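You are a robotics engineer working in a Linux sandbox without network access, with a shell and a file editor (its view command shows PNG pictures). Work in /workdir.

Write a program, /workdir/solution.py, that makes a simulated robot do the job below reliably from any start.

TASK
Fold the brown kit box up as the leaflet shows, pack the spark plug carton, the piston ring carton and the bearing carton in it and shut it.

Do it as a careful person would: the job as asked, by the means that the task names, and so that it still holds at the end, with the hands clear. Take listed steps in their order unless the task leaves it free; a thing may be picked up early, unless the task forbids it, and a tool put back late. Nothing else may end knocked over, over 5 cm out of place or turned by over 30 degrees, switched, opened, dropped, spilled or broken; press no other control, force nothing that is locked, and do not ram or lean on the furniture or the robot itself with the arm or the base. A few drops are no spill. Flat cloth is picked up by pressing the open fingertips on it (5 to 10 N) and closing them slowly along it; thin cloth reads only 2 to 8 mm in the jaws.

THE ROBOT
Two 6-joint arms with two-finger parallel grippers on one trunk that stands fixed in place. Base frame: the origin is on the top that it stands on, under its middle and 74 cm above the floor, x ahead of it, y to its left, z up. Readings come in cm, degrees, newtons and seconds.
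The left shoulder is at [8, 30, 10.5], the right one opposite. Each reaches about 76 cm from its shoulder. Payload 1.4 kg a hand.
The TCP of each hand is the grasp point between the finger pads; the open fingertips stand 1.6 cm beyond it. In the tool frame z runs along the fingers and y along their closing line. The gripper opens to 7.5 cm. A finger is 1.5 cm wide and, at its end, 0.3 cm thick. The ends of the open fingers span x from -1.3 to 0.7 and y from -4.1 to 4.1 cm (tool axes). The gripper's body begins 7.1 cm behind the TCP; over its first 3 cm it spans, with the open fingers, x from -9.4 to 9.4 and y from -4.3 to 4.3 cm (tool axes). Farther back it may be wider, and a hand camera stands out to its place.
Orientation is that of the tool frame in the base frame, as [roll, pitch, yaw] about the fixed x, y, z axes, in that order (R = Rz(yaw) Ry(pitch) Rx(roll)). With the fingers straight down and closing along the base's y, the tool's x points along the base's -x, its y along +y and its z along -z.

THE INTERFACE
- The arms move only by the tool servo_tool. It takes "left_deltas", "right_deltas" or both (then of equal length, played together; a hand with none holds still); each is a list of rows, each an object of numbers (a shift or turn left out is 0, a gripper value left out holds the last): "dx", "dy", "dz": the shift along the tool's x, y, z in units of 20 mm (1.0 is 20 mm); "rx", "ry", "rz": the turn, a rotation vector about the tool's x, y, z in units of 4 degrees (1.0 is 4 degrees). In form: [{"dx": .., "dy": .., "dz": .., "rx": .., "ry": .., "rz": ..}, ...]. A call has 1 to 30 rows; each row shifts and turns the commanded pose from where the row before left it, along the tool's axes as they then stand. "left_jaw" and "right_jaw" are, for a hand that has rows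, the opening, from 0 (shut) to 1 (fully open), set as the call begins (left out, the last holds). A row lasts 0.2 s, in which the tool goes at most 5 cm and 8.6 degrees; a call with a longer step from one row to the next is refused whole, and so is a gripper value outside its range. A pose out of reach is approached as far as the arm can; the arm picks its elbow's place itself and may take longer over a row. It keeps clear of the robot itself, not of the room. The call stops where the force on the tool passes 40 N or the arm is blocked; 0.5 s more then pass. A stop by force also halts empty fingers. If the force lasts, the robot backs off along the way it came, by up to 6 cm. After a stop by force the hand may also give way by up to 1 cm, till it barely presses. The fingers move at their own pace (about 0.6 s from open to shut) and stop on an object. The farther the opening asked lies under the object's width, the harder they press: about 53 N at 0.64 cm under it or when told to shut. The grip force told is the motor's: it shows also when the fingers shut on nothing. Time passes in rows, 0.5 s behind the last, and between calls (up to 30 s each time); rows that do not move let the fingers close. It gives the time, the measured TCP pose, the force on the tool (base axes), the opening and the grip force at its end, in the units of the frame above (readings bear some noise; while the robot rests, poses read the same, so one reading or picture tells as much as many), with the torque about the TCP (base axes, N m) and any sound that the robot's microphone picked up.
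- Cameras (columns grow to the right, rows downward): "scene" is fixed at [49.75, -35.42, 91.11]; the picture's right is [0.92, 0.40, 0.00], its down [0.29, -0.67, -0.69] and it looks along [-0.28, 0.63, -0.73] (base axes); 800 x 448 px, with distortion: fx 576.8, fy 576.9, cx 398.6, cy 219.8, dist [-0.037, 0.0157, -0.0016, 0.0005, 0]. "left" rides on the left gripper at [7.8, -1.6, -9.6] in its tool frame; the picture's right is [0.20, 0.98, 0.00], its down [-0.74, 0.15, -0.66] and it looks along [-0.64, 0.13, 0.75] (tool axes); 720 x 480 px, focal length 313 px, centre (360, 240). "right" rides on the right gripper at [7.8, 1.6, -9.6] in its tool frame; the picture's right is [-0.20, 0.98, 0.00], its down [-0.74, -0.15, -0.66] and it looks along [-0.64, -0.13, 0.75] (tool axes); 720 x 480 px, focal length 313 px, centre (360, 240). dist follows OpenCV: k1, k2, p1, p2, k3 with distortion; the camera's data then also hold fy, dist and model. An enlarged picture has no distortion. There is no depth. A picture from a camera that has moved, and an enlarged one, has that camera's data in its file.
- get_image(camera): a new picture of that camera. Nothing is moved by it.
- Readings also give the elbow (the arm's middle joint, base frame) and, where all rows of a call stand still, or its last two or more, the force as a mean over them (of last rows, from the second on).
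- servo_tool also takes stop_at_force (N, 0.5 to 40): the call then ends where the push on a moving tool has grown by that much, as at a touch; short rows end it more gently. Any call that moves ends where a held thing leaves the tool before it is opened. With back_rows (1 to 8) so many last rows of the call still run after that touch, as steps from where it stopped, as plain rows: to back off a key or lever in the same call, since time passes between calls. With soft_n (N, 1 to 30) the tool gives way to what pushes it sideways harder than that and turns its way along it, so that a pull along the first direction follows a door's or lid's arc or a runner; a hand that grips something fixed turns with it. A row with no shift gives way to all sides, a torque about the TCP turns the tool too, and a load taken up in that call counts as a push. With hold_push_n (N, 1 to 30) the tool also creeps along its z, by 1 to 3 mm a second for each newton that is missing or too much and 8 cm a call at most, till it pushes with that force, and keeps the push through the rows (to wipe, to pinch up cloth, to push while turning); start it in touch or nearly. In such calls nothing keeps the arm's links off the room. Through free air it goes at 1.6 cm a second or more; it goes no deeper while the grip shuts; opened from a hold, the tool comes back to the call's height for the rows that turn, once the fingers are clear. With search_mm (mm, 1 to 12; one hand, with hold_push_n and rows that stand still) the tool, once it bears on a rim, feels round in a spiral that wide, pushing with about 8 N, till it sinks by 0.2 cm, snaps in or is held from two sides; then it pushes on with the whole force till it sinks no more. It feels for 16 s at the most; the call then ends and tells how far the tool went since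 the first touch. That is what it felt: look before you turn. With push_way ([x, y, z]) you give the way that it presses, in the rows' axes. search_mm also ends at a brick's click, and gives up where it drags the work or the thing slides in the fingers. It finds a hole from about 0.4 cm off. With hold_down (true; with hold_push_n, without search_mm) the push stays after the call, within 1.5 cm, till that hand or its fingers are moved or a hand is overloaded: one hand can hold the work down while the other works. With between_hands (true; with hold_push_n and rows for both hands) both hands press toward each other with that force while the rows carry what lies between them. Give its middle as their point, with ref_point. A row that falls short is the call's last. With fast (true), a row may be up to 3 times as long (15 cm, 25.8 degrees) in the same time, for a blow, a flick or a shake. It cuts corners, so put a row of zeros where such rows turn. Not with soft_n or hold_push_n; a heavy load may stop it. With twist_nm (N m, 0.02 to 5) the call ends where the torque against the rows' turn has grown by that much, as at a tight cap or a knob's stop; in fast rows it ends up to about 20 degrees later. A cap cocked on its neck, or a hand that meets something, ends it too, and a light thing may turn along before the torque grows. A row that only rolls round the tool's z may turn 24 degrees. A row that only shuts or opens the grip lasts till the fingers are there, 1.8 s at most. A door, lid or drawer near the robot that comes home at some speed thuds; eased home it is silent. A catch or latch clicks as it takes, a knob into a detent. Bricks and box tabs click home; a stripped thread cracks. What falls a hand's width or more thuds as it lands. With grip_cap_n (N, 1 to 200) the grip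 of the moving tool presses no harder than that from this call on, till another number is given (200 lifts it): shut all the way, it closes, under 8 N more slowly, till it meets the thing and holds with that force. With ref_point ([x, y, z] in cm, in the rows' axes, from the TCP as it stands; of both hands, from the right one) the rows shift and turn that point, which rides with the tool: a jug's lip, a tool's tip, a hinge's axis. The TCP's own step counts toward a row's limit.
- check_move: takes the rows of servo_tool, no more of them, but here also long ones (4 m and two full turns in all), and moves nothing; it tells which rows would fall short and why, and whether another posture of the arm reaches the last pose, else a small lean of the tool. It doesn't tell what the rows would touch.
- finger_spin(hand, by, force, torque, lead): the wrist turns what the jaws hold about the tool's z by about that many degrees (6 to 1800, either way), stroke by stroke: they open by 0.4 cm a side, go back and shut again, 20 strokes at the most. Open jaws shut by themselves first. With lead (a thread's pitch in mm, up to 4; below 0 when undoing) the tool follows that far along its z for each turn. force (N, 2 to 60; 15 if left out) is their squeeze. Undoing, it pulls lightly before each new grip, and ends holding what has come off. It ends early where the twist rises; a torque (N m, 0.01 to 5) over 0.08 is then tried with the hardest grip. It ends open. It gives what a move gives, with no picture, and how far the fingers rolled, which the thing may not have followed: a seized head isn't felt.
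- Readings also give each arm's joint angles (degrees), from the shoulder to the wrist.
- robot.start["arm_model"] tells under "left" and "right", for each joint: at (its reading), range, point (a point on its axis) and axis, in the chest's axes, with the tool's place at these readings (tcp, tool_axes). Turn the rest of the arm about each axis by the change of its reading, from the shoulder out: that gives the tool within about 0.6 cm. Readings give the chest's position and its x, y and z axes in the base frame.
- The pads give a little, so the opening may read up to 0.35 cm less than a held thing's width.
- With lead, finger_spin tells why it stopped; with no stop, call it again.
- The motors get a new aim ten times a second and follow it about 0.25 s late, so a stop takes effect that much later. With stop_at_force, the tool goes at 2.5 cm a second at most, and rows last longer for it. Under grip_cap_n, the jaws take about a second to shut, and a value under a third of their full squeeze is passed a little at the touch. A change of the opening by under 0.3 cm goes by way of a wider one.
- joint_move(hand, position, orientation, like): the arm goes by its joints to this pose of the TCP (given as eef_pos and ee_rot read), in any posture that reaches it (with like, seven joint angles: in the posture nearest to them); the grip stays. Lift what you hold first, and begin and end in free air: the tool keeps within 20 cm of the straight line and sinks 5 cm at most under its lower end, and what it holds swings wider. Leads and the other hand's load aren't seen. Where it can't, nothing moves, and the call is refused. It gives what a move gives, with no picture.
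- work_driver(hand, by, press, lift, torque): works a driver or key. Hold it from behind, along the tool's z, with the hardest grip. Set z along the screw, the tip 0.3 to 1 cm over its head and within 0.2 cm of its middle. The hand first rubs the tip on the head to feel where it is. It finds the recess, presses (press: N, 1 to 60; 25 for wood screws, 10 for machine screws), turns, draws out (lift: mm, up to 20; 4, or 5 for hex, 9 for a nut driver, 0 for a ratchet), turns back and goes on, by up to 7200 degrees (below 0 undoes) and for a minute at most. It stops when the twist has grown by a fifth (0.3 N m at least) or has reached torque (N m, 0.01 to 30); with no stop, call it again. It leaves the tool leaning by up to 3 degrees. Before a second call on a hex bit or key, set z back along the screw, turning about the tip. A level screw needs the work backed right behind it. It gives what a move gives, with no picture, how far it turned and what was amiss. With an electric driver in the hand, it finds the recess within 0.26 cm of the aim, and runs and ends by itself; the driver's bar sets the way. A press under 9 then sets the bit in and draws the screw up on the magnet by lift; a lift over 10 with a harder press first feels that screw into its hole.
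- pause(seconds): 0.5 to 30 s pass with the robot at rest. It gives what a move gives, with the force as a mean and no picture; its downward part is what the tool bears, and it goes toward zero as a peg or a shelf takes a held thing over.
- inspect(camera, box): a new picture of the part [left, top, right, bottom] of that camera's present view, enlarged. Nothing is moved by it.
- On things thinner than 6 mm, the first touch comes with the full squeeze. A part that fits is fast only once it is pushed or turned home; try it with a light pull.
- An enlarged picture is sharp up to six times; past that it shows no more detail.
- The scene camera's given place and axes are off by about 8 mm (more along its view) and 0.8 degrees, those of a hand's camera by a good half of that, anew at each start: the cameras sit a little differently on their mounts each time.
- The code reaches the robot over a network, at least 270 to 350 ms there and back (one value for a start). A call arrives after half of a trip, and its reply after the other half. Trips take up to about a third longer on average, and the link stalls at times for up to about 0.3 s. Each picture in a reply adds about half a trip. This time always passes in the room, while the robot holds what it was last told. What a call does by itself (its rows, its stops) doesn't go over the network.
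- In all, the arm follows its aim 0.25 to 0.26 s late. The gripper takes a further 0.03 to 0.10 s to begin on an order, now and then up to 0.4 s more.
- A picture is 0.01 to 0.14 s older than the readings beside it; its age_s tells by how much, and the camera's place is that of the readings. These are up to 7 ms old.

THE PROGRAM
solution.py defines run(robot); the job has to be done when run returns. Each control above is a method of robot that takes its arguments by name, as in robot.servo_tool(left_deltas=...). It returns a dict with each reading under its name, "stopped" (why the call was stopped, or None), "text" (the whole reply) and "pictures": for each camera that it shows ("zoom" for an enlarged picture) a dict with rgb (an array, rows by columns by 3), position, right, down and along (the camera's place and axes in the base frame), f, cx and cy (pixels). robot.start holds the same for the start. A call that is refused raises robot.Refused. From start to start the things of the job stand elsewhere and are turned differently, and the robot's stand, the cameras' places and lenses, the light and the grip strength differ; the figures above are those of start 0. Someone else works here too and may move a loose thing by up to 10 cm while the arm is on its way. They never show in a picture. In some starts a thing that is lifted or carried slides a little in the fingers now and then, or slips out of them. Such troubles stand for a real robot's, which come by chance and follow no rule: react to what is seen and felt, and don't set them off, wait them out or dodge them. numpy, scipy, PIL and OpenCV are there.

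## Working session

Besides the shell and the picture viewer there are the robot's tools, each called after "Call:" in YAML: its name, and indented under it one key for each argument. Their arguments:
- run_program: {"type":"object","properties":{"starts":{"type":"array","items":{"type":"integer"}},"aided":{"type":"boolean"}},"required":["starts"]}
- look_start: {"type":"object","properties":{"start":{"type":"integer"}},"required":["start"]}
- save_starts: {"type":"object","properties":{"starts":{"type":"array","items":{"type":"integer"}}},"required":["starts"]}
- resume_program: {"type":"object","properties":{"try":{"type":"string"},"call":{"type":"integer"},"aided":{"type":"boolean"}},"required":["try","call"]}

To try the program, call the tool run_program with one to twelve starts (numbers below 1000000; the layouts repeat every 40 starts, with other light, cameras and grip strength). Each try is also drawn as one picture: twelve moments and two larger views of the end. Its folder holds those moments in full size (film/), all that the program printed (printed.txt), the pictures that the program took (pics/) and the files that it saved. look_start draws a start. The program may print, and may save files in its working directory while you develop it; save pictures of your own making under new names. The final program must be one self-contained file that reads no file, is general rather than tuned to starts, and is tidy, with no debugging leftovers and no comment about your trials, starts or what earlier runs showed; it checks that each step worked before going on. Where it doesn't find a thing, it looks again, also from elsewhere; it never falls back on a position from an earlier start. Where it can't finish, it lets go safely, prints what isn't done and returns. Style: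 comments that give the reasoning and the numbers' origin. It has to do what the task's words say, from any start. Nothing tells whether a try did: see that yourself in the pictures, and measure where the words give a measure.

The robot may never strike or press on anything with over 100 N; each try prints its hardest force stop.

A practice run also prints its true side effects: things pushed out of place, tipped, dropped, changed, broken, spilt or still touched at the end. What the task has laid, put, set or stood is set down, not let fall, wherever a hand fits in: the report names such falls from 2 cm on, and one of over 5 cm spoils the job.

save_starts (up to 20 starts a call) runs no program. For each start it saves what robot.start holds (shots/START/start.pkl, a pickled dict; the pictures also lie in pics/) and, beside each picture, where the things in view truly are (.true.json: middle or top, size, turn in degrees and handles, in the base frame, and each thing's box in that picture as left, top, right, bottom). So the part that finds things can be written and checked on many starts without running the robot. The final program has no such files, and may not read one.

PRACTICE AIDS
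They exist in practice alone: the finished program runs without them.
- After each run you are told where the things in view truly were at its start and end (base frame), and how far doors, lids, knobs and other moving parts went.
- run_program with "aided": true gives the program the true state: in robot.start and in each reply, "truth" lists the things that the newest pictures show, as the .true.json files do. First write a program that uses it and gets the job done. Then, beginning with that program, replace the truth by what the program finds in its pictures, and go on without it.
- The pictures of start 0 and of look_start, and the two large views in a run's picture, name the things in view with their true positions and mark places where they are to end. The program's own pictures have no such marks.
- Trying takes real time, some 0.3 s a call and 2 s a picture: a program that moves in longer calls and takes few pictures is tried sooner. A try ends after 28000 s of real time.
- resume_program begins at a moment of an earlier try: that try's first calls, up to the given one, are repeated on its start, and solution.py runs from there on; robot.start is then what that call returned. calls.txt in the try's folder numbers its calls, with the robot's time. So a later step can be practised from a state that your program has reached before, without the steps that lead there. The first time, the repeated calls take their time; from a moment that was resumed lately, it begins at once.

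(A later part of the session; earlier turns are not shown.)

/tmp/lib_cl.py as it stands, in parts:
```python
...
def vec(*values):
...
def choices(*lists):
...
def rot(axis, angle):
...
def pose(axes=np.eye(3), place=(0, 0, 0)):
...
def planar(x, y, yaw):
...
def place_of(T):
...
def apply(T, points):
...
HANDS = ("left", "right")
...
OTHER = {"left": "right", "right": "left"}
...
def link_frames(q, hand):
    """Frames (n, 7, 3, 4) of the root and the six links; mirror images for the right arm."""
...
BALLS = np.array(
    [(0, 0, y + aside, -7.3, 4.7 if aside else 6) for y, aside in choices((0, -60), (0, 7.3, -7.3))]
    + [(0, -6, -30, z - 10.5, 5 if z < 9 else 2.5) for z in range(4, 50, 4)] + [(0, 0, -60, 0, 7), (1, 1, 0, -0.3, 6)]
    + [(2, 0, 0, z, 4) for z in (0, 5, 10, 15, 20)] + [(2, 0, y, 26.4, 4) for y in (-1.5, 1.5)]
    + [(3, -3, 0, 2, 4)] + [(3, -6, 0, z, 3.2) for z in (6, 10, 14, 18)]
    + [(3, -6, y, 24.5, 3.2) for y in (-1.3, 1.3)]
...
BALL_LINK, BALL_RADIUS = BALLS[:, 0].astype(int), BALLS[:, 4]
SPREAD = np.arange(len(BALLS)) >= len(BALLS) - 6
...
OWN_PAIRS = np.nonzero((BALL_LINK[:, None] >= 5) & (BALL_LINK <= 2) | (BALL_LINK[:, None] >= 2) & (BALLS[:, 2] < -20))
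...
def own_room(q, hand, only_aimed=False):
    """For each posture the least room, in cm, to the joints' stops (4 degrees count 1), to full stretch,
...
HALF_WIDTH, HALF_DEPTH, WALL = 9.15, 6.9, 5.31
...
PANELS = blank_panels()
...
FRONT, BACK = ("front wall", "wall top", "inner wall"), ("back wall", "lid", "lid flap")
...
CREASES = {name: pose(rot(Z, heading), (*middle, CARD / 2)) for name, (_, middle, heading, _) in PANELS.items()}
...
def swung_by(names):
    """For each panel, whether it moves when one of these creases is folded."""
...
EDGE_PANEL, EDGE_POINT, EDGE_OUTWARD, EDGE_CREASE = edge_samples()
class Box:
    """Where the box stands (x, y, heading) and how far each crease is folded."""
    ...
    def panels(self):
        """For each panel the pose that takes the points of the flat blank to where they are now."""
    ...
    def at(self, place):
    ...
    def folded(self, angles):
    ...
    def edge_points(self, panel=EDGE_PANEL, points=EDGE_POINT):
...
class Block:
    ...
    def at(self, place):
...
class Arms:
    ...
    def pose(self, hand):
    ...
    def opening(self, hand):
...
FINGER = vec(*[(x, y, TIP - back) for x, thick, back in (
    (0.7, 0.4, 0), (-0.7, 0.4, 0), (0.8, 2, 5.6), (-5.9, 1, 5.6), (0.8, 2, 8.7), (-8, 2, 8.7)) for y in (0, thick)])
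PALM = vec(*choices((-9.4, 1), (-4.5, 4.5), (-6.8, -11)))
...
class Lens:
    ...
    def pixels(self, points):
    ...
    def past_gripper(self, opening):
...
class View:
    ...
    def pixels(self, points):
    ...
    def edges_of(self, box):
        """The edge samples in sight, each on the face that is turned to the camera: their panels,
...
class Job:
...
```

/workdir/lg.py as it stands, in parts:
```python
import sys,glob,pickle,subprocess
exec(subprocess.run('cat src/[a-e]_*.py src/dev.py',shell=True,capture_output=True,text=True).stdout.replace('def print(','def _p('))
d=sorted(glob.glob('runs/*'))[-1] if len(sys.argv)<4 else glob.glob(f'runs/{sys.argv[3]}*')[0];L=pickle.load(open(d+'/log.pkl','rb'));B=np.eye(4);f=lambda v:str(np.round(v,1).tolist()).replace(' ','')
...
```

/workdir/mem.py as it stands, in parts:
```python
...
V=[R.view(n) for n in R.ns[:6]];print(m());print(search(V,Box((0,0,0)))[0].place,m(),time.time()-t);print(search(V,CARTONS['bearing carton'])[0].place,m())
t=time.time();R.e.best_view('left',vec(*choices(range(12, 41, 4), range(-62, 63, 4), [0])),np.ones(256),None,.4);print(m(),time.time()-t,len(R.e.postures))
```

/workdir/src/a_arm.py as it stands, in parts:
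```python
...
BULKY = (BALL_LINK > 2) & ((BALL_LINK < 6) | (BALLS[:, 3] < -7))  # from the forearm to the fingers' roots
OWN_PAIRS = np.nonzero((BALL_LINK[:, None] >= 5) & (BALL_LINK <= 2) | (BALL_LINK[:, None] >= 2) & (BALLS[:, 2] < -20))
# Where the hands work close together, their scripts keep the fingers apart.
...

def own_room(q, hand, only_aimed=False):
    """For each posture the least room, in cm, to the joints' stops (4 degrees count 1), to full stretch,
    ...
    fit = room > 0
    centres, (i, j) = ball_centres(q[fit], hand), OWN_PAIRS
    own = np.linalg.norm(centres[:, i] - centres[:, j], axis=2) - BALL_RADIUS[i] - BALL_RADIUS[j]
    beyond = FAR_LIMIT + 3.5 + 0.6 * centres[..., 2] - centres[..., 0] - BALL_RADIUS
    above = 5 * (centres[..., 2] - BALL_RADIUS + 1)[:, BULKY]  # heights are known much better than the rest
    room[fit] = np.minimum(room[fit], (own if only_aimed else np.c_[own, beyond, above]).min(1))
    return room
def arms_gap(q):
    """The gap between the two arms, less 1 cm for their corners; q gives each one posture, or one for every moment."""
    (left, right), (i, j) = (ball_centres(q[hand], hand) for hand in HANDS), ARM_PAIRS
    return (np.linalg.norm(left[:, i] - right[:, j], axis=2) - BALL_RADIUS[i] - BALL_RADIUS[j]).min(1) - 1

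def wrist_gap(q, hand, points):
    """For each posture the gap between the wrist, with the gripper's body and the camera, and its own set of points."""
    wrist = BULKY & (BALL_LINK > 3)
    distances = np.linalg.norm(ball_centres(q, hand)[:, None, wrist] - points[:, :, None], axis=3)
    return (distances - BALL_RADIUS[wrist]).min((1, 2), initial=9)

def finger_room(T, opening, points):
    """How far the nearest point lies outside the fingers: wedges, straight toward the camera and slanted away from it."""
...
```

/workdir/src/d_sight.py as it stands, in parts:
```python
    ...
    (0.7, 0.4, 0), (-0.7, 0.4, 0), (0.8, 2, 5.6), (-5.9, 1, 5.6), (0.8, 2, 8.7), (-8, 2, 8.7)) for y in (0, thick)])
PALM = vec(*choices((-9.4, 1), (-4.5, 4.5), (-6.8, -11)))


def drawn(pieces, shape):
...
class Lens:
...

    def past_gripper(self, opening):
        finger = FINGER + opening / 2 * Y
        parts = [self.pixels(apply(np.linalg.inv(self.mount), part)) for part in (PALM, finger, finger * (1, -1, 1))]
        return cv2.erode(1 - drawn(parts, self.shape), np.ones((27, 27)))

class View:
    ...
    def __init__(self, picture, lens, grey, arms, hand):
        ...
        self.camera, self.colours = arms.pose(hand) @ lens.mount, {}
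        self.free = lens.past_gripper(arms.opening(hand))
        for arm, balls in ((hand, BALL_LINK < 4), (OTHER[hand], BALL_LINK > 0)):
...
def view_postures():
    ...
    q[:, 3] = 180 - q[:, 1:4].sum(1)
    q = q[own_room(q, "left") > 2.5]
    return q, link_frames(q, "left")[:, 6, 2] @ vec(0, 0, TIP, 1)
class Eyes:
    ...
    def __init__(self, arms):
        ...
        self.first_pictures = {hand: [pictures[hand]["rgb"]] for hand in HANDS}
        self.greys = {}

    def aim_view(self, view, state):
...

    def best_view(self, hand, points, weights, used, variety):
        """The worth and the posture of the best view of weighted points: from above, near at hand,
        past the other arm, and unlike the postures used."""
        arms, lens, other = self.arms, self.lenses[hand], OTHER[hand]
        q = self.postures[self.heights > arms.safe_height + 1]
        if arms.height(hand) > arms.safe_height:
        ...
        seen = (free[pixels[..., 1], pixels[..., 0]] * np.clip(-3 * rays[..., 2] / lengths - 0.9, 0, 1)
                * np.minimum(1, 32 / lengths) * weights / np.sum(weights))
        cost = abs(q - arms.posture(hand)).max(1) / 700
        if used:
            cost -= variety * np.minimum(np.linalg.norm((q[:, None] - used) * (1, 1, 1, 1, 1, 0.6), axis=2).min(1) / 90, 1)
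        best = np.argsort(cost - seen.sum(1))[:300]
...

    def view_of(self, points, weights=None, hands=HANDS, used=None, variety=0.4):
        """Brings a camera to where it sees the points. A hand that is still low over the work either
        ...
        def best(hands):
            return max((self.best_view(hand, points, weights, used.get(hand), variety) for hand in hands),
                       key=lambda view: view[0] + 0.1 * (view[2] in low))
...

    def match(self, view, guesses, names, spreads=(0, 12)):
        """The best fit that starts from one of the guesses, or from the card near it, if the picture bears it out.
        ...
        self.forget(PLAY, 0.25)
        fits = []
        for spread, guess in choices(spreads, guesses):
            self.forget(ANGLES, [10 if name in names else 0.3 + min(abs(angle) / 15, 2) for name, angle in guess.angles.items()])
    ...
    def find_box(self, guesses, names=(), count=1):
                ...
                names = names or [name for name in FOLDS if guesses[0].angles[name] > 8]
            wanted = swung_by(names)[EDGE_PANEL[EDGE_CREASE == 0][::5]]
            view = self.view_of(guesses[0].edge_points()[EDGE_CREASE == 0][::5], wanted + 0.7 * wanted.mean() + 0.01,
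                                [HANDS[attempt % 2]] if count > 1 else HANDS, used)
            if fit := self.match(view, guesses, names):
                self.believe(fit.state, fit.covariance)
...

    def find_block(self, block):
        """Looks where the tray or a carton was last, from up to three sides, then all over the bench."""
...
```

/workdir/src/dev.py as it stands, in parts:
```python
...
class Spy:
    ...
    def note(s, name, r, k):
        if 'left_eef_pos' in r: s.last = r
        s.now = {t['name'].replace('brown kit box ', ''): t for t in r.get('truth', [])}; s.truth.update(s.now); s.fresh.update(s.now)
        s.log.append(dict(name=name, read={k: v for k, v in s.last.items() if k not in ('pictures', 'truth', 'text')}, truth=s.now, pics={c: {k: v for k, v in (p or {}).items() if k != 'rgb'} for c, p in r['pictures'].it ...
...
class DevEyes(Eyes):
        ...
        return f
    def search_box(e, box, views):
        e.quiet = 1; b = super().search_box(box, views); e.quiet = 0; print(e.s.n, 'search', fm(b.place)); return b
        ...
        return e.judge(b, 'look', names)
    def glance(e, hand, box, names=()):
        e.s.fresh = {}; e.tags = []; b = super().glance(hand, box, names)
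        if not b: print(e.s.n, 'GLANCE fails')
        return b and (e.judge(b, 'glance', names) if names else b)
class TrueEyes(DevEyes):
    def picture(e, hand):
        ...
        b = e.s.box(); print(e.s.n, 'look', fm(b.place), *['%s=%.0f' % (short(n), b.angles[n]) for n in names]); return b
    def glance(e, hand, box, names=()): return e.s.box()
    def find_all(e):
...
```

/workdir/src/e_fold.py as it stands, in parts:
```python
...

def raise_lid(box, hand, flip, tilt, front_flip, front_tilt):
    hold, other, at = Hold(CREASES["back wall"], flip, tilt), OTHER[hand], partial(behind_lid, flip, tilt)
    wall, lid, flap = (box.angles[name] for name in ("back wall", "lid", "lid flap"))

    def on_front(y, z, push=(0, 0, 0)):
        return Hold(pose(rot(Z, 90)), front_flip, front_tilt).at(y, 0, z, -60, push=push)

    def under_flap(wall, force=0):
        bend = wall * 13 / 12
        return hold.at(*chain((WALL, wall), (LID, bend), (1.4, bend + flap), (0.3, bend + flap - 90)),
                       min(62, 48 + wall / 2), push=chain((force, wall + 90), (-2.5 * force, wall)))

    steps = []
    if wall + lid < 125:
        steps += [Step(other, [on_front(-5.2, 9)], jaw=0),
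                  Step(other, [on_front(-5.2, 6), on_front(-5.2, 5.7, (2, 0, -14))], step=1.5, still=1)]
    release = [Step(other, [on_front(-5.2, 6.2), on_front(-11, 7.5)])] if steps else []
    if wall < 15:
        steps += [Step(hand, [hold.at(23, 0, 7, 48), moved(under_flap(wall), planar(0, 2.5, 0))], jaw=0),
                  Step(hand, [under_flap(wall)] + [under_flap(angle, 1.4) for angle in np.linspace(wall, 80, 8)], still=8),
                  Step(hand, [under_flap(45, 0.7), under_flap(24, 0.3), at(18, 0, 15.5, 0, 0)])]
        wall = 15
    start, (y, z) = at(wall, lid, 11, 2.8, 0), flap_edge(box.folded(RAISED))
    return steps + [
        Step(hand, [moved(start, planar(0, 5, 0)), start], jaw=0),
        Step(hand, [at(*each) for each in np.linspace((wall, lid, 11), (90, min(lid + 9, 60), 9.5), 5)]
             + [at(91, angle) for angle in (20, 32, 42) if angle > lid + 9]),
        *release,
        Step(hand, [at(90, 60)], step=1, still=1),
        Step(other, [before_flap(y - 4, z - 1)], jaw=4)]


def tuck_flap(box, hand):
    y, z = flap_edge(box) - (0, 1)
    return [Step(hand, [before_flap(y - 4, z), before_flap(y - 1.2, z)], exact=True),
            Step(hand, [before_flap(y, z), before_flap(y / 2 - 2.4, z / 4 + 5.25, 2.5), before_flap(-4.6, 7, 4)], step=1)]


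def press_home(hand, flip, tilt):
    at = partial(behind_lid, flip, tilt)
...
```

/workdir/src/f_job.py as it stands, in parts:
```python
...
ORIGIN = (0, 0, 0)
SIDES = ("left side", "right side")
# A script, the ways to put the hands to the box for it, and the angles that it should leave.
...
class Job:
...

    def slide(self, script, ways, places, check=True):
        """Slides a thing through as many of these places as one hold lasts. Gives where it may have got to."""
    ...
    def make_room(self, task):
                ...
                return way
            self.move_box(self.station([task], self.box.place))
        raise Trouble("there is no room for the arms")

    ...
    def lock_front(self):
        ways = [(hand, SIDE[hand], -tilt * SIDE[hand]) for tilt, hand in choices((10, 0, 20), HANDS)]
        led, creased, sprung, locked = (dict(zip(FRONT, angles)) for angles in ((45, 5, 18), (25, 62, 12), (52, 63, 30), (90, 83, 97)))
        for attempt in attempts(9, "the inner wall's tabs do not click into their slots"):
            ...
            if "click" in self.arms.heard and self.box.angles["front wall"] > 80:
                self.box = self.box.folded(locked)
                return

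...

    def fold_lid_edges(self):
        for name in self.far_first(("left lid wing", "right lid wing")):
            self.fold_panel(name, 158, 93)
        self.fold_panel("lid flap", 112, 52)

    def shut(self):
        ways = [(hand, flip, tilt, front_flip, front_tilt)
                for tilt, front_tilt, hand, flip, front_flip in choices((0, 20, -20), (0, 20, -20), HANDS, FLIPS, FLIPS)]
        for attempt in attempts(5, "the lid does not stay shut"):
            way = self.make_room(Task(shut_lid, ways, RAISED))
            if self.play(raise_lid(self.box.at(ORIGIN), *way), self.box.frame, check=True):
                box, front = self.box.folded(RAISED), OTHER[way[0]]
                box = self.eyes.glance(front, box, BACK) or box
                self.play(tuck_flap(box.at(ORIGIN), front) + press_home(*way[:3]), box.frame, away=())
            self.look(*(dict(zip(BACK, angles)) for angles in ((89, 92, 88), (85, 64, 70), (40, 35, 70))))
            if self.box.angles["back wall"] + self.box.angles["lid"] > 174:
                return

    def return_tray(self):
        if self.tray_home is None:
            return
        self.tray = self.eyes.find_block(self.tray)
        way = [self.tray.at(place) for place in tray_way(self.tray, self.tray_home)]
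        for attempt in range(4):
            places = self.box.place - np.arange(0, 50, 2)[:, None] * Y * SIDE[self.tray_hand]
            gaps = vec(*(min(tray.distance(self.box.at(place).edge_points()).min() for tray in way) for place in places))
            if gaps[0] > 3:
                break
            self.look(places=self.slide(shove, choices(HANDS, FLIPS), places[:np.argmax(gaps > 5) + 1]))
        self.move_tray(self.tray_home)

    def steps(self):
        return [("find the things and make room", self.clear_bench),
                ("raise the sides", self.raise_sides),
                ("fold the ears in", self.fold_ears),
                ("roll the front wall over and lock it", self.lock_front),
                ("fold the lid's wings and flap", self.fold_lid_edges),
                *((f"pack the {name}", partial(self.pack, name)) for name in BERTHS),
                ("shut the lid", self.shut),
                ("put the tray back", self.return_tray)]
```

```bash
cd /workdir; cat > e1.py <<'E'
from ed import *
put('a','OWN_PAIRS = np.nonzero','def own_room','''ARM_BALLS, BODY_BALLS = BALL_LINK > 1, BALL_LINK < 3
# The distance at which two balls touch, for the pairs that count: an arm's hand against its own root and upper
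# arm, all of it against the rest of the robot. Where the hands work together, their scripts keep the fingers apart.
TOUCH = np.add.outer(BALL_RADIUS, BALL_RADIUS)
OWN_TOUCH = np.where((BALL_LINK[:, None] > 4) | (BALLS[:, 2] < -20), TOUCH, -99)[ARM_BALLS][:, BODY_BALLS]
ARMS_TOUCH = np.where((np.minimum.outer(BALL_LINK, BALL_LINK) > 3) & (SPREAD | SPREAD[:, None]),
                      -99, TOUCH)[ARM_BALLS][:, ARM_BALLS]


def ball_centres(q, hand):
    return (link_frames(q, hand)[:, BALL_LINK] @ np.insert(BALLS[:, 1:4, None], 3, 1, 1))[..., 0]


def least_gap(these, those, touch):
    """For each posture the least distance between two sets of points, less that at which each pair touches."""
    squares = (these ** 2).sum(2)[:, :, None] + (those ** 2).sum(2)[:, None] - 2 * these @ those.transpose(0, 2, 1)
    return (np.sqrt(abs(squares)) - touch).min((1, 2), initial=99)


''')
put('a','    centres, (i, j) = ball_centres(q[fit], hand), OWN_PAIRS','    beyond =','''    centres = ball_centres(q[fit], hand)
    own = least_gap(centres[:, ARM_BALLS], centres[:, BODY_BALLS], OWN_TOUCH)
''')
sub('a','(own if only_aimed else np.c_[own, beyond, above]).min(1))','own if only_aimed else np.c_[own, beyond, above].min(1))')
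put('a','    (left, right), (i, j) =','def wrist_gap','''    return least_gap(*(ball_centres(q[hand], hand)[:, ARM_BALLS] for hand in HANDS), ARMS_TOUCH) - 1


''')
put('a','    distances = np.linalg.norm(ball_centres','def finger_room','''    return least_gap(points, ball_centres(q, hand)[:, wrist], BALL_RADIUS[wrist])


''')
sub('d','q = q[own_room(q, "left") > 2.5]','q = np.vstack([some[own_room(some, "left") > 2.5] for some in np.split(q, 60)])')
sub('d','range(12, 41, 4), range(-62, 63, 4)','range(13, 41, 5), range(-62, 64, 5)')
E
python3 e1.py; python3 mem.py
cat > gl.py <<'E'
from rp import *
ims=[]
for a in sys.argv[1:]:
    r,st,*ns=a.split(':');R=Replay(r,st)
    for n in map(int,ns):
        v=R.view(n);g=Box(*R.k['guesses'][0]).folded({**dict(zip(FRONT,(89.5,88,91))),'left front ear':90,'right front ear':90});t=R.box();o=[]
        for h in (g,g.folded({'lid':41}).at(place_of(g.frame@planar(0,-3,0))),g.folded({'back wall':10,'lid':20})):
            R.e.forget(PLACE,(.7,.7,2));f=R.e.match(v,[h],[],[0]);o.append(f and (fm(place_of(np.linalg.inv(g.frame)@f.box.frame)),fm([f.box.angles[k] for k in BACK],0),round(v.likeness(f.box)),round(100*f.borne.sum()/f.seen.sum())))
        print(st,n,fm(place_of(np.linalg.inv(g.frame)@t.frame)),fm([t.angles[k] for k in BACK],0),*o)
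E
python3 gl.py 55:24:775:812:860 55:0:695 55:7:749 55:9:693:720 55:19:729
```

```text
80
121 0.9775040149688721
[ 24.  -8. 116.] 141 22.217403173446655
152
[ 21.3  22.4 110. ] 187 0.6937756538391113
[  27.1   49.5 -140. ] 203
603 0.761904239654541 8260
24 775 [0.6,-2.8,-2] [91,40,64] None ('[0.3,-3,0.9]', '[92,40,63]', 379, 70) ('[0.1,-1.1,-0.3]', '[10,21,63]', 347, 68)
24 812 [0.6,-2.8,-2.6] [91,40,74] None ('[0.2,-2.9,0.6]', '[92,41,66]', 384, 72) None
24 860 [0.8,-3.1,-2.3] [91,39,78] None ('[0.4,-3,0.6]', '[91,41,77]', 369, 73) ('[0.2,-1.4,-0.7]', '[10,20,77]', 336, 64)
0 695 [-0.1,-0.2,-0.1] [91,60,55] ('[0.1,-0.2,-0.1]', '[92,58,61]', 366, 79) None ('[0.1,-0.2,-0.2]', '[11,22,64]', 338, 79)
7 749 [0.1,0.1,0.2] [90,61,57] ('[-0.2,-0.1,0.3]', '[91,60,60]', 370, 70) None ('[-0.2,-0.1,0.3]', '[8,16,61]', 336, 71)
9 693 [0.2,-0.7,0.9] [-0,3,64] ('[0.3,-0.5,0.5]', '[90,56,61]', 316, 72) ('[0.3,-1.4,1.1]', '[92,43,63]', 332, 83) ('[0.3,-0.5,0.4]', '[9,18,63]', 362, 93)
9 720 [0.1,-0,-0.3] [0,11,60] ('[0.2,0,-0.2]', '[94,59,60]', 393, 75) None ('[0.2,-0.1,-0.6]', '[11,23,61]', 446, 88)
19 729 [0.2,-1,1.8] [2,29,65] ('[0.2,-0.7,1]', '[91,58,63]', 346, 76) ('[0.2,-1.6,1.6]', '[90,41,62]', 362, 85) ('[0.2,-0.7,1.1]', '[9,18,62]', 393, 94)
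```

```bash
cd /workdir; grep -l "\['looks'\]" *.py; cat x/late.py x/shut.py; cat ls.py | head -30; python3 rp.py 55:0:479:481 55:24:701:670 55:7:666 55:9:537; grep -n "^481\|^460" runs/055_start0/out.txt runs/055_start24/out.txt
```

```text
rp.py
def setup():
    k=P.get('side',-1) if P['n']%2 else -P.get('side',-1)
    r=Sim((26,-4*k,-11 if k<0 else -169),(29.5,31*k,-90),err=P.get('err',0),seed=P['n'])
    r.fold({'side':88,'ear':92,'front wall':90,'wall top':90,'inner wall':90},True);r.clicked=1
    if P['first']>4: r.fold({'wing':93,'flap':60},True)
    return r
def exp(s,a,j):
    j.tray_home=vec(27,5*-SIDE[j.tray_hand],-160)
def setup():
    r=Sim(P['at'],(29.5,31*P.get('k',-1),-90),err=P.get('err',0),seed=P['n'])
    r.fold({'side':88,'ear':92,'front wall':90,'wall top':90,'inner wall':90,'wing':P.get('wing',90),'flap':60},True);r.clicked=1
    return r
def exp(s,a,j):
    r=s.r;o=r.servo_tool
    def sv(**k):
        x=o(**k);s.note('x',x,{});s.log.pop();b=s.box()
        if min(a.height(h) for h in HANDS)<14 and len(r.frames)<20 and P.get('v',1): r.snap(str(s.n+1),az=0,el=15,dist=75,at=(0,5,6));print(s.n+1,[h[0] for h in HANDS if h+'_deltas' in k],fm(b.place),s.truth['brown kit box']['tilt'],[round(b.angles[n]) for n in BACK],r.contacts())
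        return x
    r.servo_tool=sv
    global attempts
    def attempts(c,t):
        yield 0
        raise Trouble(t)
"""ls.py exp.py [k=v ...]: run an experiment on the replica; exp.py may define setup(**k)->Sim"""
import sys,os,runpy,subprocess
sys.path.insert(0,'/workdir');import sim
d=f'/tmp/ls{os.getpid()}';os.makedirs(d);subprocess.run(['/workdir/mk',sys.argv[1],d+'/s.py']);os.chdir(d)
P={k:eval(v) for k,v in (a.split('=',1) for a in sys.argv[2:])}
g=runpy.run_path('s.py',dict(P=P,Sim=sim.Sim,layout=sim.layout));r=g['setup']()
try: g['run'](r)
finally: r.film();print(open('out.txt').read())
runs/055_start0/out.txt:91:481 look r90/401? r88/412? r85/314? [32.5,9.9,148.5] d[0.1,0.1,0.1] lfe=98(90) rlw=63(22) WRONG
runs/055_start0/out.txt:92:481 move box to [34,10,-180]
runs/055_start24/out.txt:86:460 look l88/222 [28.7,-2.8,5.1] d[-0.2,0,0.1]
runs/055_start24/out.txt:87:460 > pinch_up rlw left 1 0 -0.5 room 3.3
runs/055_start24/out.txt:90:481 to [28,-8,28]
```

View /workdir/v/a.png

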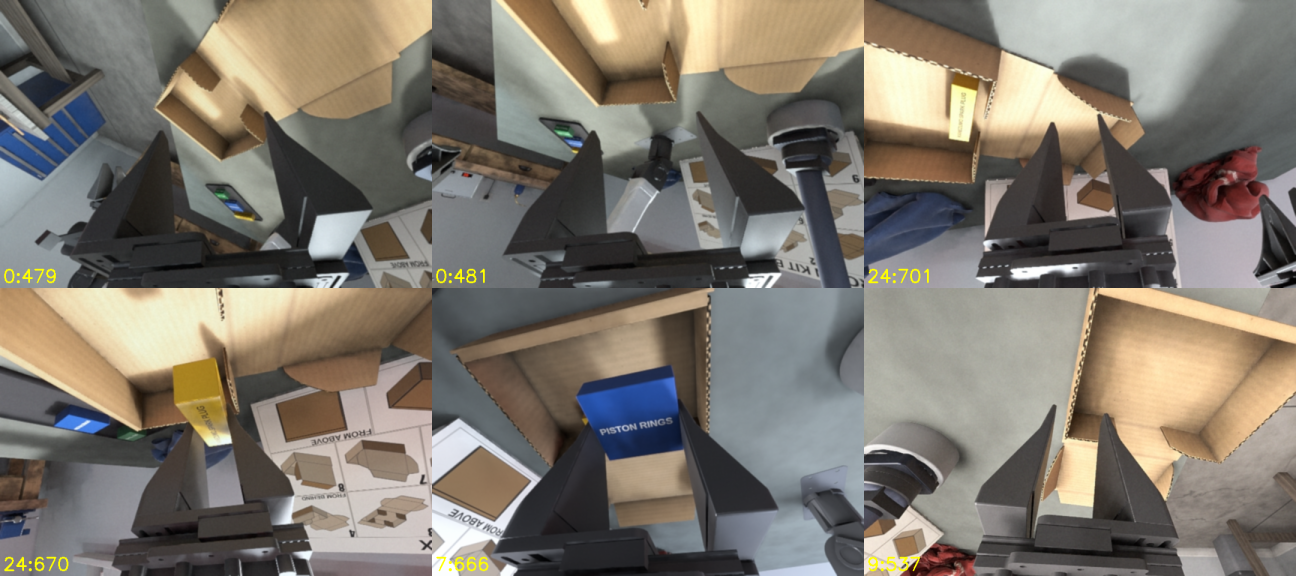

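```bash
cd /workdir; cat > e1.py <<'E'
from ed import *
sub('d','''PALM = vec(*choices((-9.4, 1), (-4.5, 4.5), (-6.8, -11)))
''','''PALM = vec(*choices((-9.4, 1), (-4.5, 4.5), (-6.8, -11)))
LOAD = vec(*choices((-4, 4), (-0.5, 0.5), (-0.3, 2)))  # a carton in the jaws; y is in shares of their opening
''')
put('d','    def past_gripper','        return cv2.erode(1 - drawn','''    def past_gripper(self, opening, shut=False):
        finger = FINGER + opening / 2 * Y
        parts = [PALM, finger, finger * (1, -1, 1)] + [LOAD * (1, opening, 1)] * (shut and opening > 1)
        parts = [self.pixels(apply(np.linalg.inv(self.mount), part)) for part in parts]
''')
sub('d','self.free = lens.past_gripper(arms.opening(hand))','self.free = lens.past_gripper(arms.opening(hand), arms.shut[hand])')
sub('d','''        self.greys = {}
''','''        self.greys, self.locked = {}, {}  # the bench's colour in each camera; the angles that can no longer change
''')
put('d','    def best_view','        arms, lens, other','''    def best_view(self, hand, points, weights, motions, used):
        """The worth and the posture of the best view of weighted points: from above, near at hand, past the other
        arm, across the ways in which they may have moved, and unlike the postures used."""
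''')
sub('d','''                * np.minimum(1, 32 / lengths) * weights / np.sum(weights))''','''                * np.minimum(1, 2 - 2 * ((rays * motions).sum(2) / lengths) ** 2)
                * np.minimum(1, 32 / lengths) * weights / np.sum(weights))''')
sub('d','cost -= variety *','cost -= 0.4 *')
sub('d','q = self.postures[self.heights > arms.safe_height + 1]','q = self.postures[self.heights > arms.safe_height + 1][:500000 // len(points)]')
sub('d','hands=HANDS, used=None, variety=0.4):','hands=HANDS, used=None, motions=0):')
sub('d','weights, used.get(hand), variety)','weights, motions, used.get(hand))')
put('d','''        fits = []
        for spread, guess in choices''','    def search_box','''        fits, sure = [], False
        for spread in spreads:
            for rank, guess in enumerate(guesses):
                fit = self.fit_guess(view, guess.folded(self.locked), names, spread)
                # Edges of card against card show less well than those against the bench.
                least = 0.62 if max(guess.angles.values()) > 45 else 0.78
                if fit and fit.borne.sum() > least * fit.seen.sum() and fit.surprise < 40:
                    fits.append((view.likeness(fit.box) - 4 * bool(rank), fit))
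                    sure |= fit.borne.sum() > (least + 0.13) * fit.seen.sum() and not doubtful(fit, names)
            if sure:
                break
        return max(fits, key=first)[1] if fits else None

''')
sub('d','''    def match(self,''','''    def fit_guess(self, view, guess, names, spread):
        """Fits first what is known of the box, then the named creases."""
        self.forget(ANGLES, [0.3 if name in self.locked else 10 if name in names else 0.3 + min(abs(angle) / 15, 2)
                             for name, angle in guess.angles.items()])
        self.aim_view(view, self.state)
        mean = self.state.copy()
        mean[PLACE] = guess.place
        box = next(locate([view], guess, spread, np.arange(-36, 37, 3), 0.5))[0] if spread else guess
        fit = self.fit(view, mean, box, mean, (20, 14, 9, 6, 4), names)
        return fit and self.fit(view, fit.state, best_angles(view, fit.box, names), mean, (6, 4, 3, 3))

    def match(self,''')
put('d','            wanted = swung_by(names)','            if fit := self.match','''            box, panel = guesses[0], EDGE_PANEL[EDGE_CREASE == 0][::5]
            wanted = swung_by(names)[panel]
            view = self.view_of(box.edge_points()[EDGE_CREASE == 0][::5], wanted + 0.7 * wanted.mean() + 0.01,
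                                [HANDS[attempt % 2]] if count > 1 else HANDS, used,
                                vec(*(box.panels[name][:3, 2] * (name in names) for name in PANELS))[panel])
''')
put('d','    def glance(','    def find_block','''    def glance(self, hand, *guesses):
        """The box as this hand sees it from where it is, or None if it is like none of the guesses."""
        self.forget(PLACE, (0.7, 0.7, 2))
        view = self.picture(hand)
        if len(view.edges_of(guesses[0])[0]) < 60:
            return guesses[0]
        fit = self.match(view, guesses, [], [0])
        return fit and fit.box

''')
put('src/dev.py','    def glance(e, hand, box, names=()):\n        e.s.fresh','class TrueEyes','''    def glance(e, hand, *g):
        e.s.fresh = {}; e.tags = []; b = super().glance(hand, *g)
        if not b: print(e.s.n, 'GLANCE fails')
        return b and (e.judge(b, 'glance', BACK) if g[1:] else b)
''')
sub('src/dev.py','def glance(e, hand, box, names=()): return','def glance(e, hand, *g): return')
sub('src/dev.py','; s.fresh.update(s.now)',"; s.fresh.update(s.now if name == 'get_image' else {})")
put('e','def raise_lid','def tuck_flap','''def raise_lid(box, hand, flip, tilt, front_flip, front_tilt):
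    """Shut fingertips push the lid over from behind, while the other hand presses on the front wall so that the box
    neither tips nor slides. A flat lid is first bent up by its flap, till the fingers fit under it. At the end
    the other hand has let go, so a wing that misses the box cannot be crushed, and waits before the flap."""
    hold, other, at = Hold(CREASES["back wall"], flip, tilt), OTHER[hand], partial(behind_lid, flip, tilt)
    wall, lid, flap = (box.angles[name] for name in BACK)

    def on_front(y, z, push=(0, 0, 0)):
        return Hold(pose(rot(Z, 90)), front_flip, front_tilt).at(y, 0, z, -60, push=push)

    def under_flap(wall, lid, force=0, off=0.3):
        angle = wall + lid + flap
        return hold.at(*chain((WALL, wall), (LID, wall + lid), (1.2, angle), (off, angle - 90)),
                       min(62, 50 + (wall + lid) / 2), push=chain((force, angle + 80)))

    steps, release = [], []
    if wall + lid < 125:
        steps += [Step(other, [on_front(-5.2, 9)], jaw=0),
                  Step(other, [on_front(-5.2, 6), on_front(-5.2, 5.7, (2, 0, -14))], step=1.5, still=1)]
        if chain((WALL, wall), (LID, wall + lid))[2] < 3.3:
            steps += [Step(hand, [hold.at(23, 0, 7, 48), moved(under_flap(wall, lid), planar(0, 2.5, 0))], jaw=0, exact=True),
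                      Step(hand, [under_flap(wall, lid)], step=1.5),
                      Step(hand, [under_flap(*each) for each in np.linspace((wall, lid, 2), (35, 37, 3), 6)], still=8),
                      Step(hand, [under_flap(22, 24, 1.5), under_flap(10, 10), under_flap(6, 6, off=2)])]
        steps += [Step(hand, [at(0, 7, 16.5, force=0), at(0, 8, 10.4, force=0)], jaw=0),
                  Step(hand, [at(5, 20, 10)] + [at(angle, 30) for angle in range(15, 91, 15)] + [at(91, 42)])]
        release = [Step(other, [on_front(-5.2, 6.2), on_front(-11, 7.5)])]
    y, z = flap_edge(box.folded(RAISED))
    return steps + release + [Step(hand, [at(91, 42), at(90, 60)], jaw=0, step=1, still=1),
                              Step(other, [before_flap(y - 4, z - 1)], jaw=4)]


def lower_lid(hand, flip, tilt):
    at = partial(behind_lid, flip, tilt, force=0)
    return [Step(hand, [at(angle, 30) for angle in range(90, 14, -15)] + [at(5, 20), at(5, 20, 17)])]


''')
put('e','def press_home','def slide(','''def press_lid(box, hand, flip, tilt):
    at = partial(behind_lid, flip, tilt)
    return [Step(hand, [at(90, 75, off=3, force=0)], jaw=0),
            Step(hand, [at(90, 92, force=8)], step=1, still=14),
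            Step(hand, [at(90, 90, off=1, force=0), at(90, 90, off=8, force=0)])]


def close_lid(box, hand, flip, tilt):
    """The other hand bends the flap in and keeps it so till its edge is down behind the front wall."""
    return tuck_flap(box, OTHER[hand]) + [
        Step(hand, [behind_lid(flip, tilt, 85, 80, force=7, inward=2)], step=1),
        Step(OTHER[hand], [before_flap(-9, 7.5)])] + press_lid(box, hand, flip, tilt)[1:]


def shut_lid(box, hand, flip, tilt, *front):
    return raise_lid(box, hand, flip, tilt, *front) + close_lid(box.folded(RAISED), hand, flip, tilt)


''')
put('f','    def fold_lid_edges','    def return_tray','''    def fold_lid_edges(self):
        """The wings must rest at over 90 degrees to pass inside the sides. The flap is folded less, since it is its
        spring against the front wall that keeps the lid shut; it is lifted first, while no wing is in the way."""
        self.lift_edge("lid flap")
        for name in self.far_first(WINGS):
            self.fold_panel(name, 158, 93)
        self.fold_panel("lid flap", 112, 52)

    def check_wings(self):
        for name in WINGS:
            self.look({name: self.box.angles[name]})
            if self.box.angles[name] < 80:
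                self.fold_panel(name, 158, 93)
            if self.box.angles[name] < 90:
                self.work(Task(partial(set_wall, name=name, angle=115), holds((0, 20, -20, 35, -35), [0]), {name: 92}))

    def swing_lid(self):
        """Raises the lid and, if it is then seen where it should be, closes it. A wing that
        lands on a side stops the lid at 41 degrees, and the box slides 3 cm instead."""
        ways = [(hand, flip, tilt, front_flip, front_tilt)
                for tilt, front_tilt, hand, flip, front_flip in choices((0, 20, -20), (0, 20, -20), HANDS, FLIPS, FLIPS)]
        way = self.make_room(Task(shut_lid, self.untried(ways, "shut"), RAISED))
        self.failures[way, "shut"] += 1
        if self.play(raise_lid(self.box.at(ORIGIN), *way), self.box.frame, check=True):
            raised = self.box.folded(RAISED)
            blocked = raised.folded({"lid": 41}).at(place_of(raised.frame @ planar(0, -3, 0)))
            self.box = self.eyes.glance(OTHER[way[0]], raised, blocked, raised.folded({"back wall": 10, "lid": 20})) or raised
            if self.box.angles["lid"] > 50:
                self.play(close_lid(self.box.at(ORIGIN), *way[:3]), self.box.frame, away=())
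            elif self.box.angles["back wall"] > 50:
                self.play(lower_lid(*way[:3]), self.box.frame, away=())

    def shut(self):
        self.check_wings()
        shut, *sprung = (dict(zip(BACK, angles)) for angles in ((88, 95, 85), (85, 64, 70), (45, 20, 65), (5, 20, 60)))
        for attempt in attempts(6, "the lid does not stay shut"):
            if self.box.angles["back wall"] + self.box.angles["lid"] > 162:  # the flap's edge is inside
                self.work(Task(press_lid, choices(HANDS, FLIPS, (0, 20, -20)), shut))
            else:
                self.swing_lid()
                self.look(shut, *sprung)
            if self.box.angles["back wall"] + self.box.angles["lid"] > 176:
                return

''')
sub('f','''SIDES = ("left side", "right side")''','''SIDES, WINGS = ("left side", "right side"), ("left lid wing", "right lid wing")''')
sub('f','''                self.box = self.box.folded(locked)
''','''                self.eyes.locked = {**locked, **dict.fromkeys((*SIDES, "left front ear", "right front ear"), 90.3)}
                self.box = self.box.folded(self.eyes.locked)
''')
sub('f','(90, 83, 97)','(89.5, 84, 95)')
sub('f','''            self.move_box(self.station([task], self.box.place))
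''','''            if not is_near(self.box.place, goal := self.station([task], self.box.place), 1.2, 2.5):
                self.move_box(goal)
''')
E
python3 e1.py
cat > vt.py <<'E'
"""vt.py RUN:START:lo:hi ... : match again; errors before and now"""
from rp import *
import multiprocessing as mp
LOCK={**dict(zip(FRONT,(89.5,84,95))),**dict.fromkeys((*SIDES,'left front ear','right front ear'),90.3)}
def one(a):
    r,st,lo,hi=a.split(':');R=Replay(r,st);E=[];o=[]
    for k in R.L['looks']:
        if not int(lo)<=k['n']<=int(hi): continue
        v=R.view(k['n']);R.e.believe(k['state'].copy(),k['cov'].copy());t=R.box();R.e.locked=LOCK if t.angles['inner wall']>80 and 'inner wall' not in k['names'] else {}
        R.a.shut[v.hand]=R.a.reply[v.hand+'_grasp_force']>10;v=R.e.picture(v.hand)
        f=R.e.match(v,[Box(*g) for g in k['guesses']],k['names'],k['spreads'])
        if f and k['fit']:
            E.append([place_of(np.linalg.inv(t.frame)@planar(*p)) for p in (k['fit'][0],f.box.place)])
            o+=['%d %s %.0f>%.0f(%.0f)'%(k['n'],short(n),k['fit'][1][n],f.box.angles[n],t.angles[n]) for n in k['names'] if abs(k['fit'][1][n]-f.box.angles[n])>3]
        elif bool(f)!=bool(k['fit']): o.append(f"{k['n']} {'found' if f else 'LOST'}")
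    E=np.array(E);return f'{a} {len(E)} mean {fm(E.mean(0),2)} rms {fm(np.sqrt((E**2).mean(0)),2)} '+'; '.join(o)
with mp.Pool(2) as p:
    for o in p.imap(one,sys.argv[1:]): print(o)
E
export OMP_NUM_THREADS=1 OPENBLAS_NUM_THREADS=1; time python3 vt.py 55:24:449:790 55:9:408:690 55:7:455:780 55:0:407:712
```

```text
55:24:449:790 43 mean [[0,0.26,0.6],[0.03,0.15,0.64]] rms [[0.19,0.4,0.78],[0.16,0.23,0.8]] 472 rlw 32>29(28); 616 LOST; 670 found; 789 lid 22>27(20); 789 lf 64>68(75)
55:9:408:690 40 mean [[-0.07,0.08,0.09],[-0.07,0.05,0.07]] rms [[0.2,0.25,0.33],[0.17,0.21,0.33]] 434 llw 33>29(30)
55:7:455:780 43 mean [[-0.14,-0.06,-0.24],[-0.1,-0.07,-0.21]] rms [[0.2,0.22,0.36],[0.18,0.16,0.33]] 470 rlw 22>25(18); 666 found; 749 lf 86>59(57)
55:0:407:712 44 mean [[-0.07,-0.07,0.11],[-0.1,-0.1,0.09]] rms [[0.22,0.2,0.35],[0.2,0.17,0.37]] 541 rlw 96>92(92); 695 lf 57>52(55)
real	2m9.499s
user	3m39.907s
sys	0m2.481s
```

```bash
cd /workdir; time python3 lj.py [101,102] first=8 last=8 x="'x/shut.py'" at="(29,-9,-6)" wing=95; grep -v "^==" /tmp/lj/101/out.txt | cut -c1-170
```

```text
101 34s  > :1 TROUBLE the lid does not stay shut END clock 82 l
102 32s  > :1 TROUBLE the lid does not stay shut END clock 82 l
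14 ['l'] [29.2,-9.1,-6] 0 [0, 0, 59] {'left front ear/wall top': 21.7, 'inner wall/left front ear': 11.1, 'right front ear/wall top': 516.5, 'inner wall/right front ear':
15 look [29.2,-9.1,-6] llw=95
16 ['l'] [29.2,-9.1,-6] 0 [0, 0, 59] {'left front ear/wall top': 9.2, 'inner wall/left front ear': 4.7, 'right front ear/wall top': 515.0, 'inner wall/right front ear': 2
17 look [29.2,-9.1,-5] rlw=95
17 > shut_lid  left 1 -20 1 0 room 2.6
19 ['r'] [29.2,-9.1,-5] 0 [0, 0, 59] {'left front ear/wall top': 1.4, 'inner wall/left front ear': 0.7, 'right front ear/wall top': 514.7, 'inner wall/right front ear': 2
20 ['r'] [29.2,-9.1,-5] 0 [0, 0, 59] {'right front ear/wall top': 468.3, 'right finger-1/wall top': 14.7}
21 ['l'] [29.2,-9,-5] 0 [0, 0, 59] {'front wall/right front ear': 24.1, 'right front ear/wall top': 980.0, 'right finger-1/wall top': 15.2}
22 ['l'] [29.2,-9,-5] 0 [0, 0, 59] {'front wall/right front ear': 52.8, 'right front ear/wall top': 992.0, 'right finger-1/wall top': 14.5}
23 ['l'] [29.2,-9,-5] 0 [0, 0, 59] {'front wall/right front ear': 67.0, 'right front ear/wall top': 997.7, 'right finger-1/wall top': 14.5}
24 ['l'] [29.2,-9,-5] 0 [0, 0, 59] {'front wall/right front ear': 73.6, 'right front ear/wall top': 1000.3, 'right finger-1/wall top': 14.9}
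25 ['l'] [29.2,-9,-5] 0 [0, 0, 62] {'front wall/right front ear': 89.1, 'right front ear/wall top': 1004.9, 'right finger-1/wall top': 15.0}
26 ['l'] [29.3,-8.9,-5] 0 [36, 35, 68] {'front wall/right front ear': 170.2, 'right front ear/wall top': 1051.5, 'right finger-1/wall top': 14.3, 'left finger1/lid flap':
27 ['l'] [29.4,-8.9,-5] 0 [2, 3, 65] {'front wall/right front ear': 171.2, 'right front ear/wall top': 1104.9, 'right finger-1/wall top': 13.8}
28 ['l'] [29.7,-9.9,-9] 0 [0, 0, 77] {'front wall/left front ear': 1.0, 'left front ear/wall top': 1.7, 'front wall/right front ear': 268.9, 'right front ear/wall top': 5
29 ['l'] [29.9,-11.1,-9] 0 [46, 84, 65] {'base/left front ear': 2.5, 'left back ear/left lid wing': 4.2, 'right back ear/right lid wing': 2.0, 'right finger-1/wall top': 
30 ['r'] [30,-12.1,-9] 0 [42, 86, 65] {'left back ear/left lid wing': 1.9, 'right front ear/wall top': 1.1, 'right back ear/right lid wing': 1.6, 'left finger1/lid': 2.0,
31 ['l'] [30.3,-15.7,-9] 0 [38, 87, 64] {'base/left front ear': 1.2, 'base/right front ear': 1.3, 'left back ear/left lid wing': 3.0, 'right back ear/right lid wing': 3.2
32 ['r'] [30.3,-15.7,-9] 0 [38, 87, 65] {'base/left front ear': 1.7, 'base/right front ear': 1.5, 'left back ear/left lid wing': 3.6, 'right back ear/right lid wing': 3.4
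33 ['r'] [30.3,-15.7,-9] 0 [38, 87, 65] {'base/left front ear': 1.8, 'base/right front ear': 1.5, 'left back ear/left lid wing': 3.7, 'right back ear/right lid wing': 3.3
34 ['r'] [30.2,-15.7,-9] 0 [38, 87, 65] {'base/left front ear': 1.9, 'base/right front ear': 1.5, 'left back ear/left lid wing': 3.7, 'right back ear/right lid wing': 3.3
35 ['r'] [30.2,-15.6,-9] 0 [38, 87, 65] {'base/left front ear': 1.9, 'base/right front ear': 1.4, 'left back ear/left lid wing': 3.8, 'right back ear/right lid wing': 3.3
36 ['l'] [30.6,-16.2,-9] 0 [44, 112, 48] {'base/left front ear': 2.3, 'base/right front ear': 3.0, 'left back ear/left lid wing': 4.0, 'right back ear/right lid wing': 4.
42 look [31.4,-17.7,-3] bw=10 lid=57 lf=61
TROUBLE the lid does not stay shut
END clock 82 lfe=90 lbe=98 ls=90 llw=101 rfe=90 rbe=98 rs=90 rlw=101 iw=90 wt=90 fw=90 lf=61 lid=57 bw=10
real	0m35.201s
user	1m3.494s
sys	0m2.301s
```

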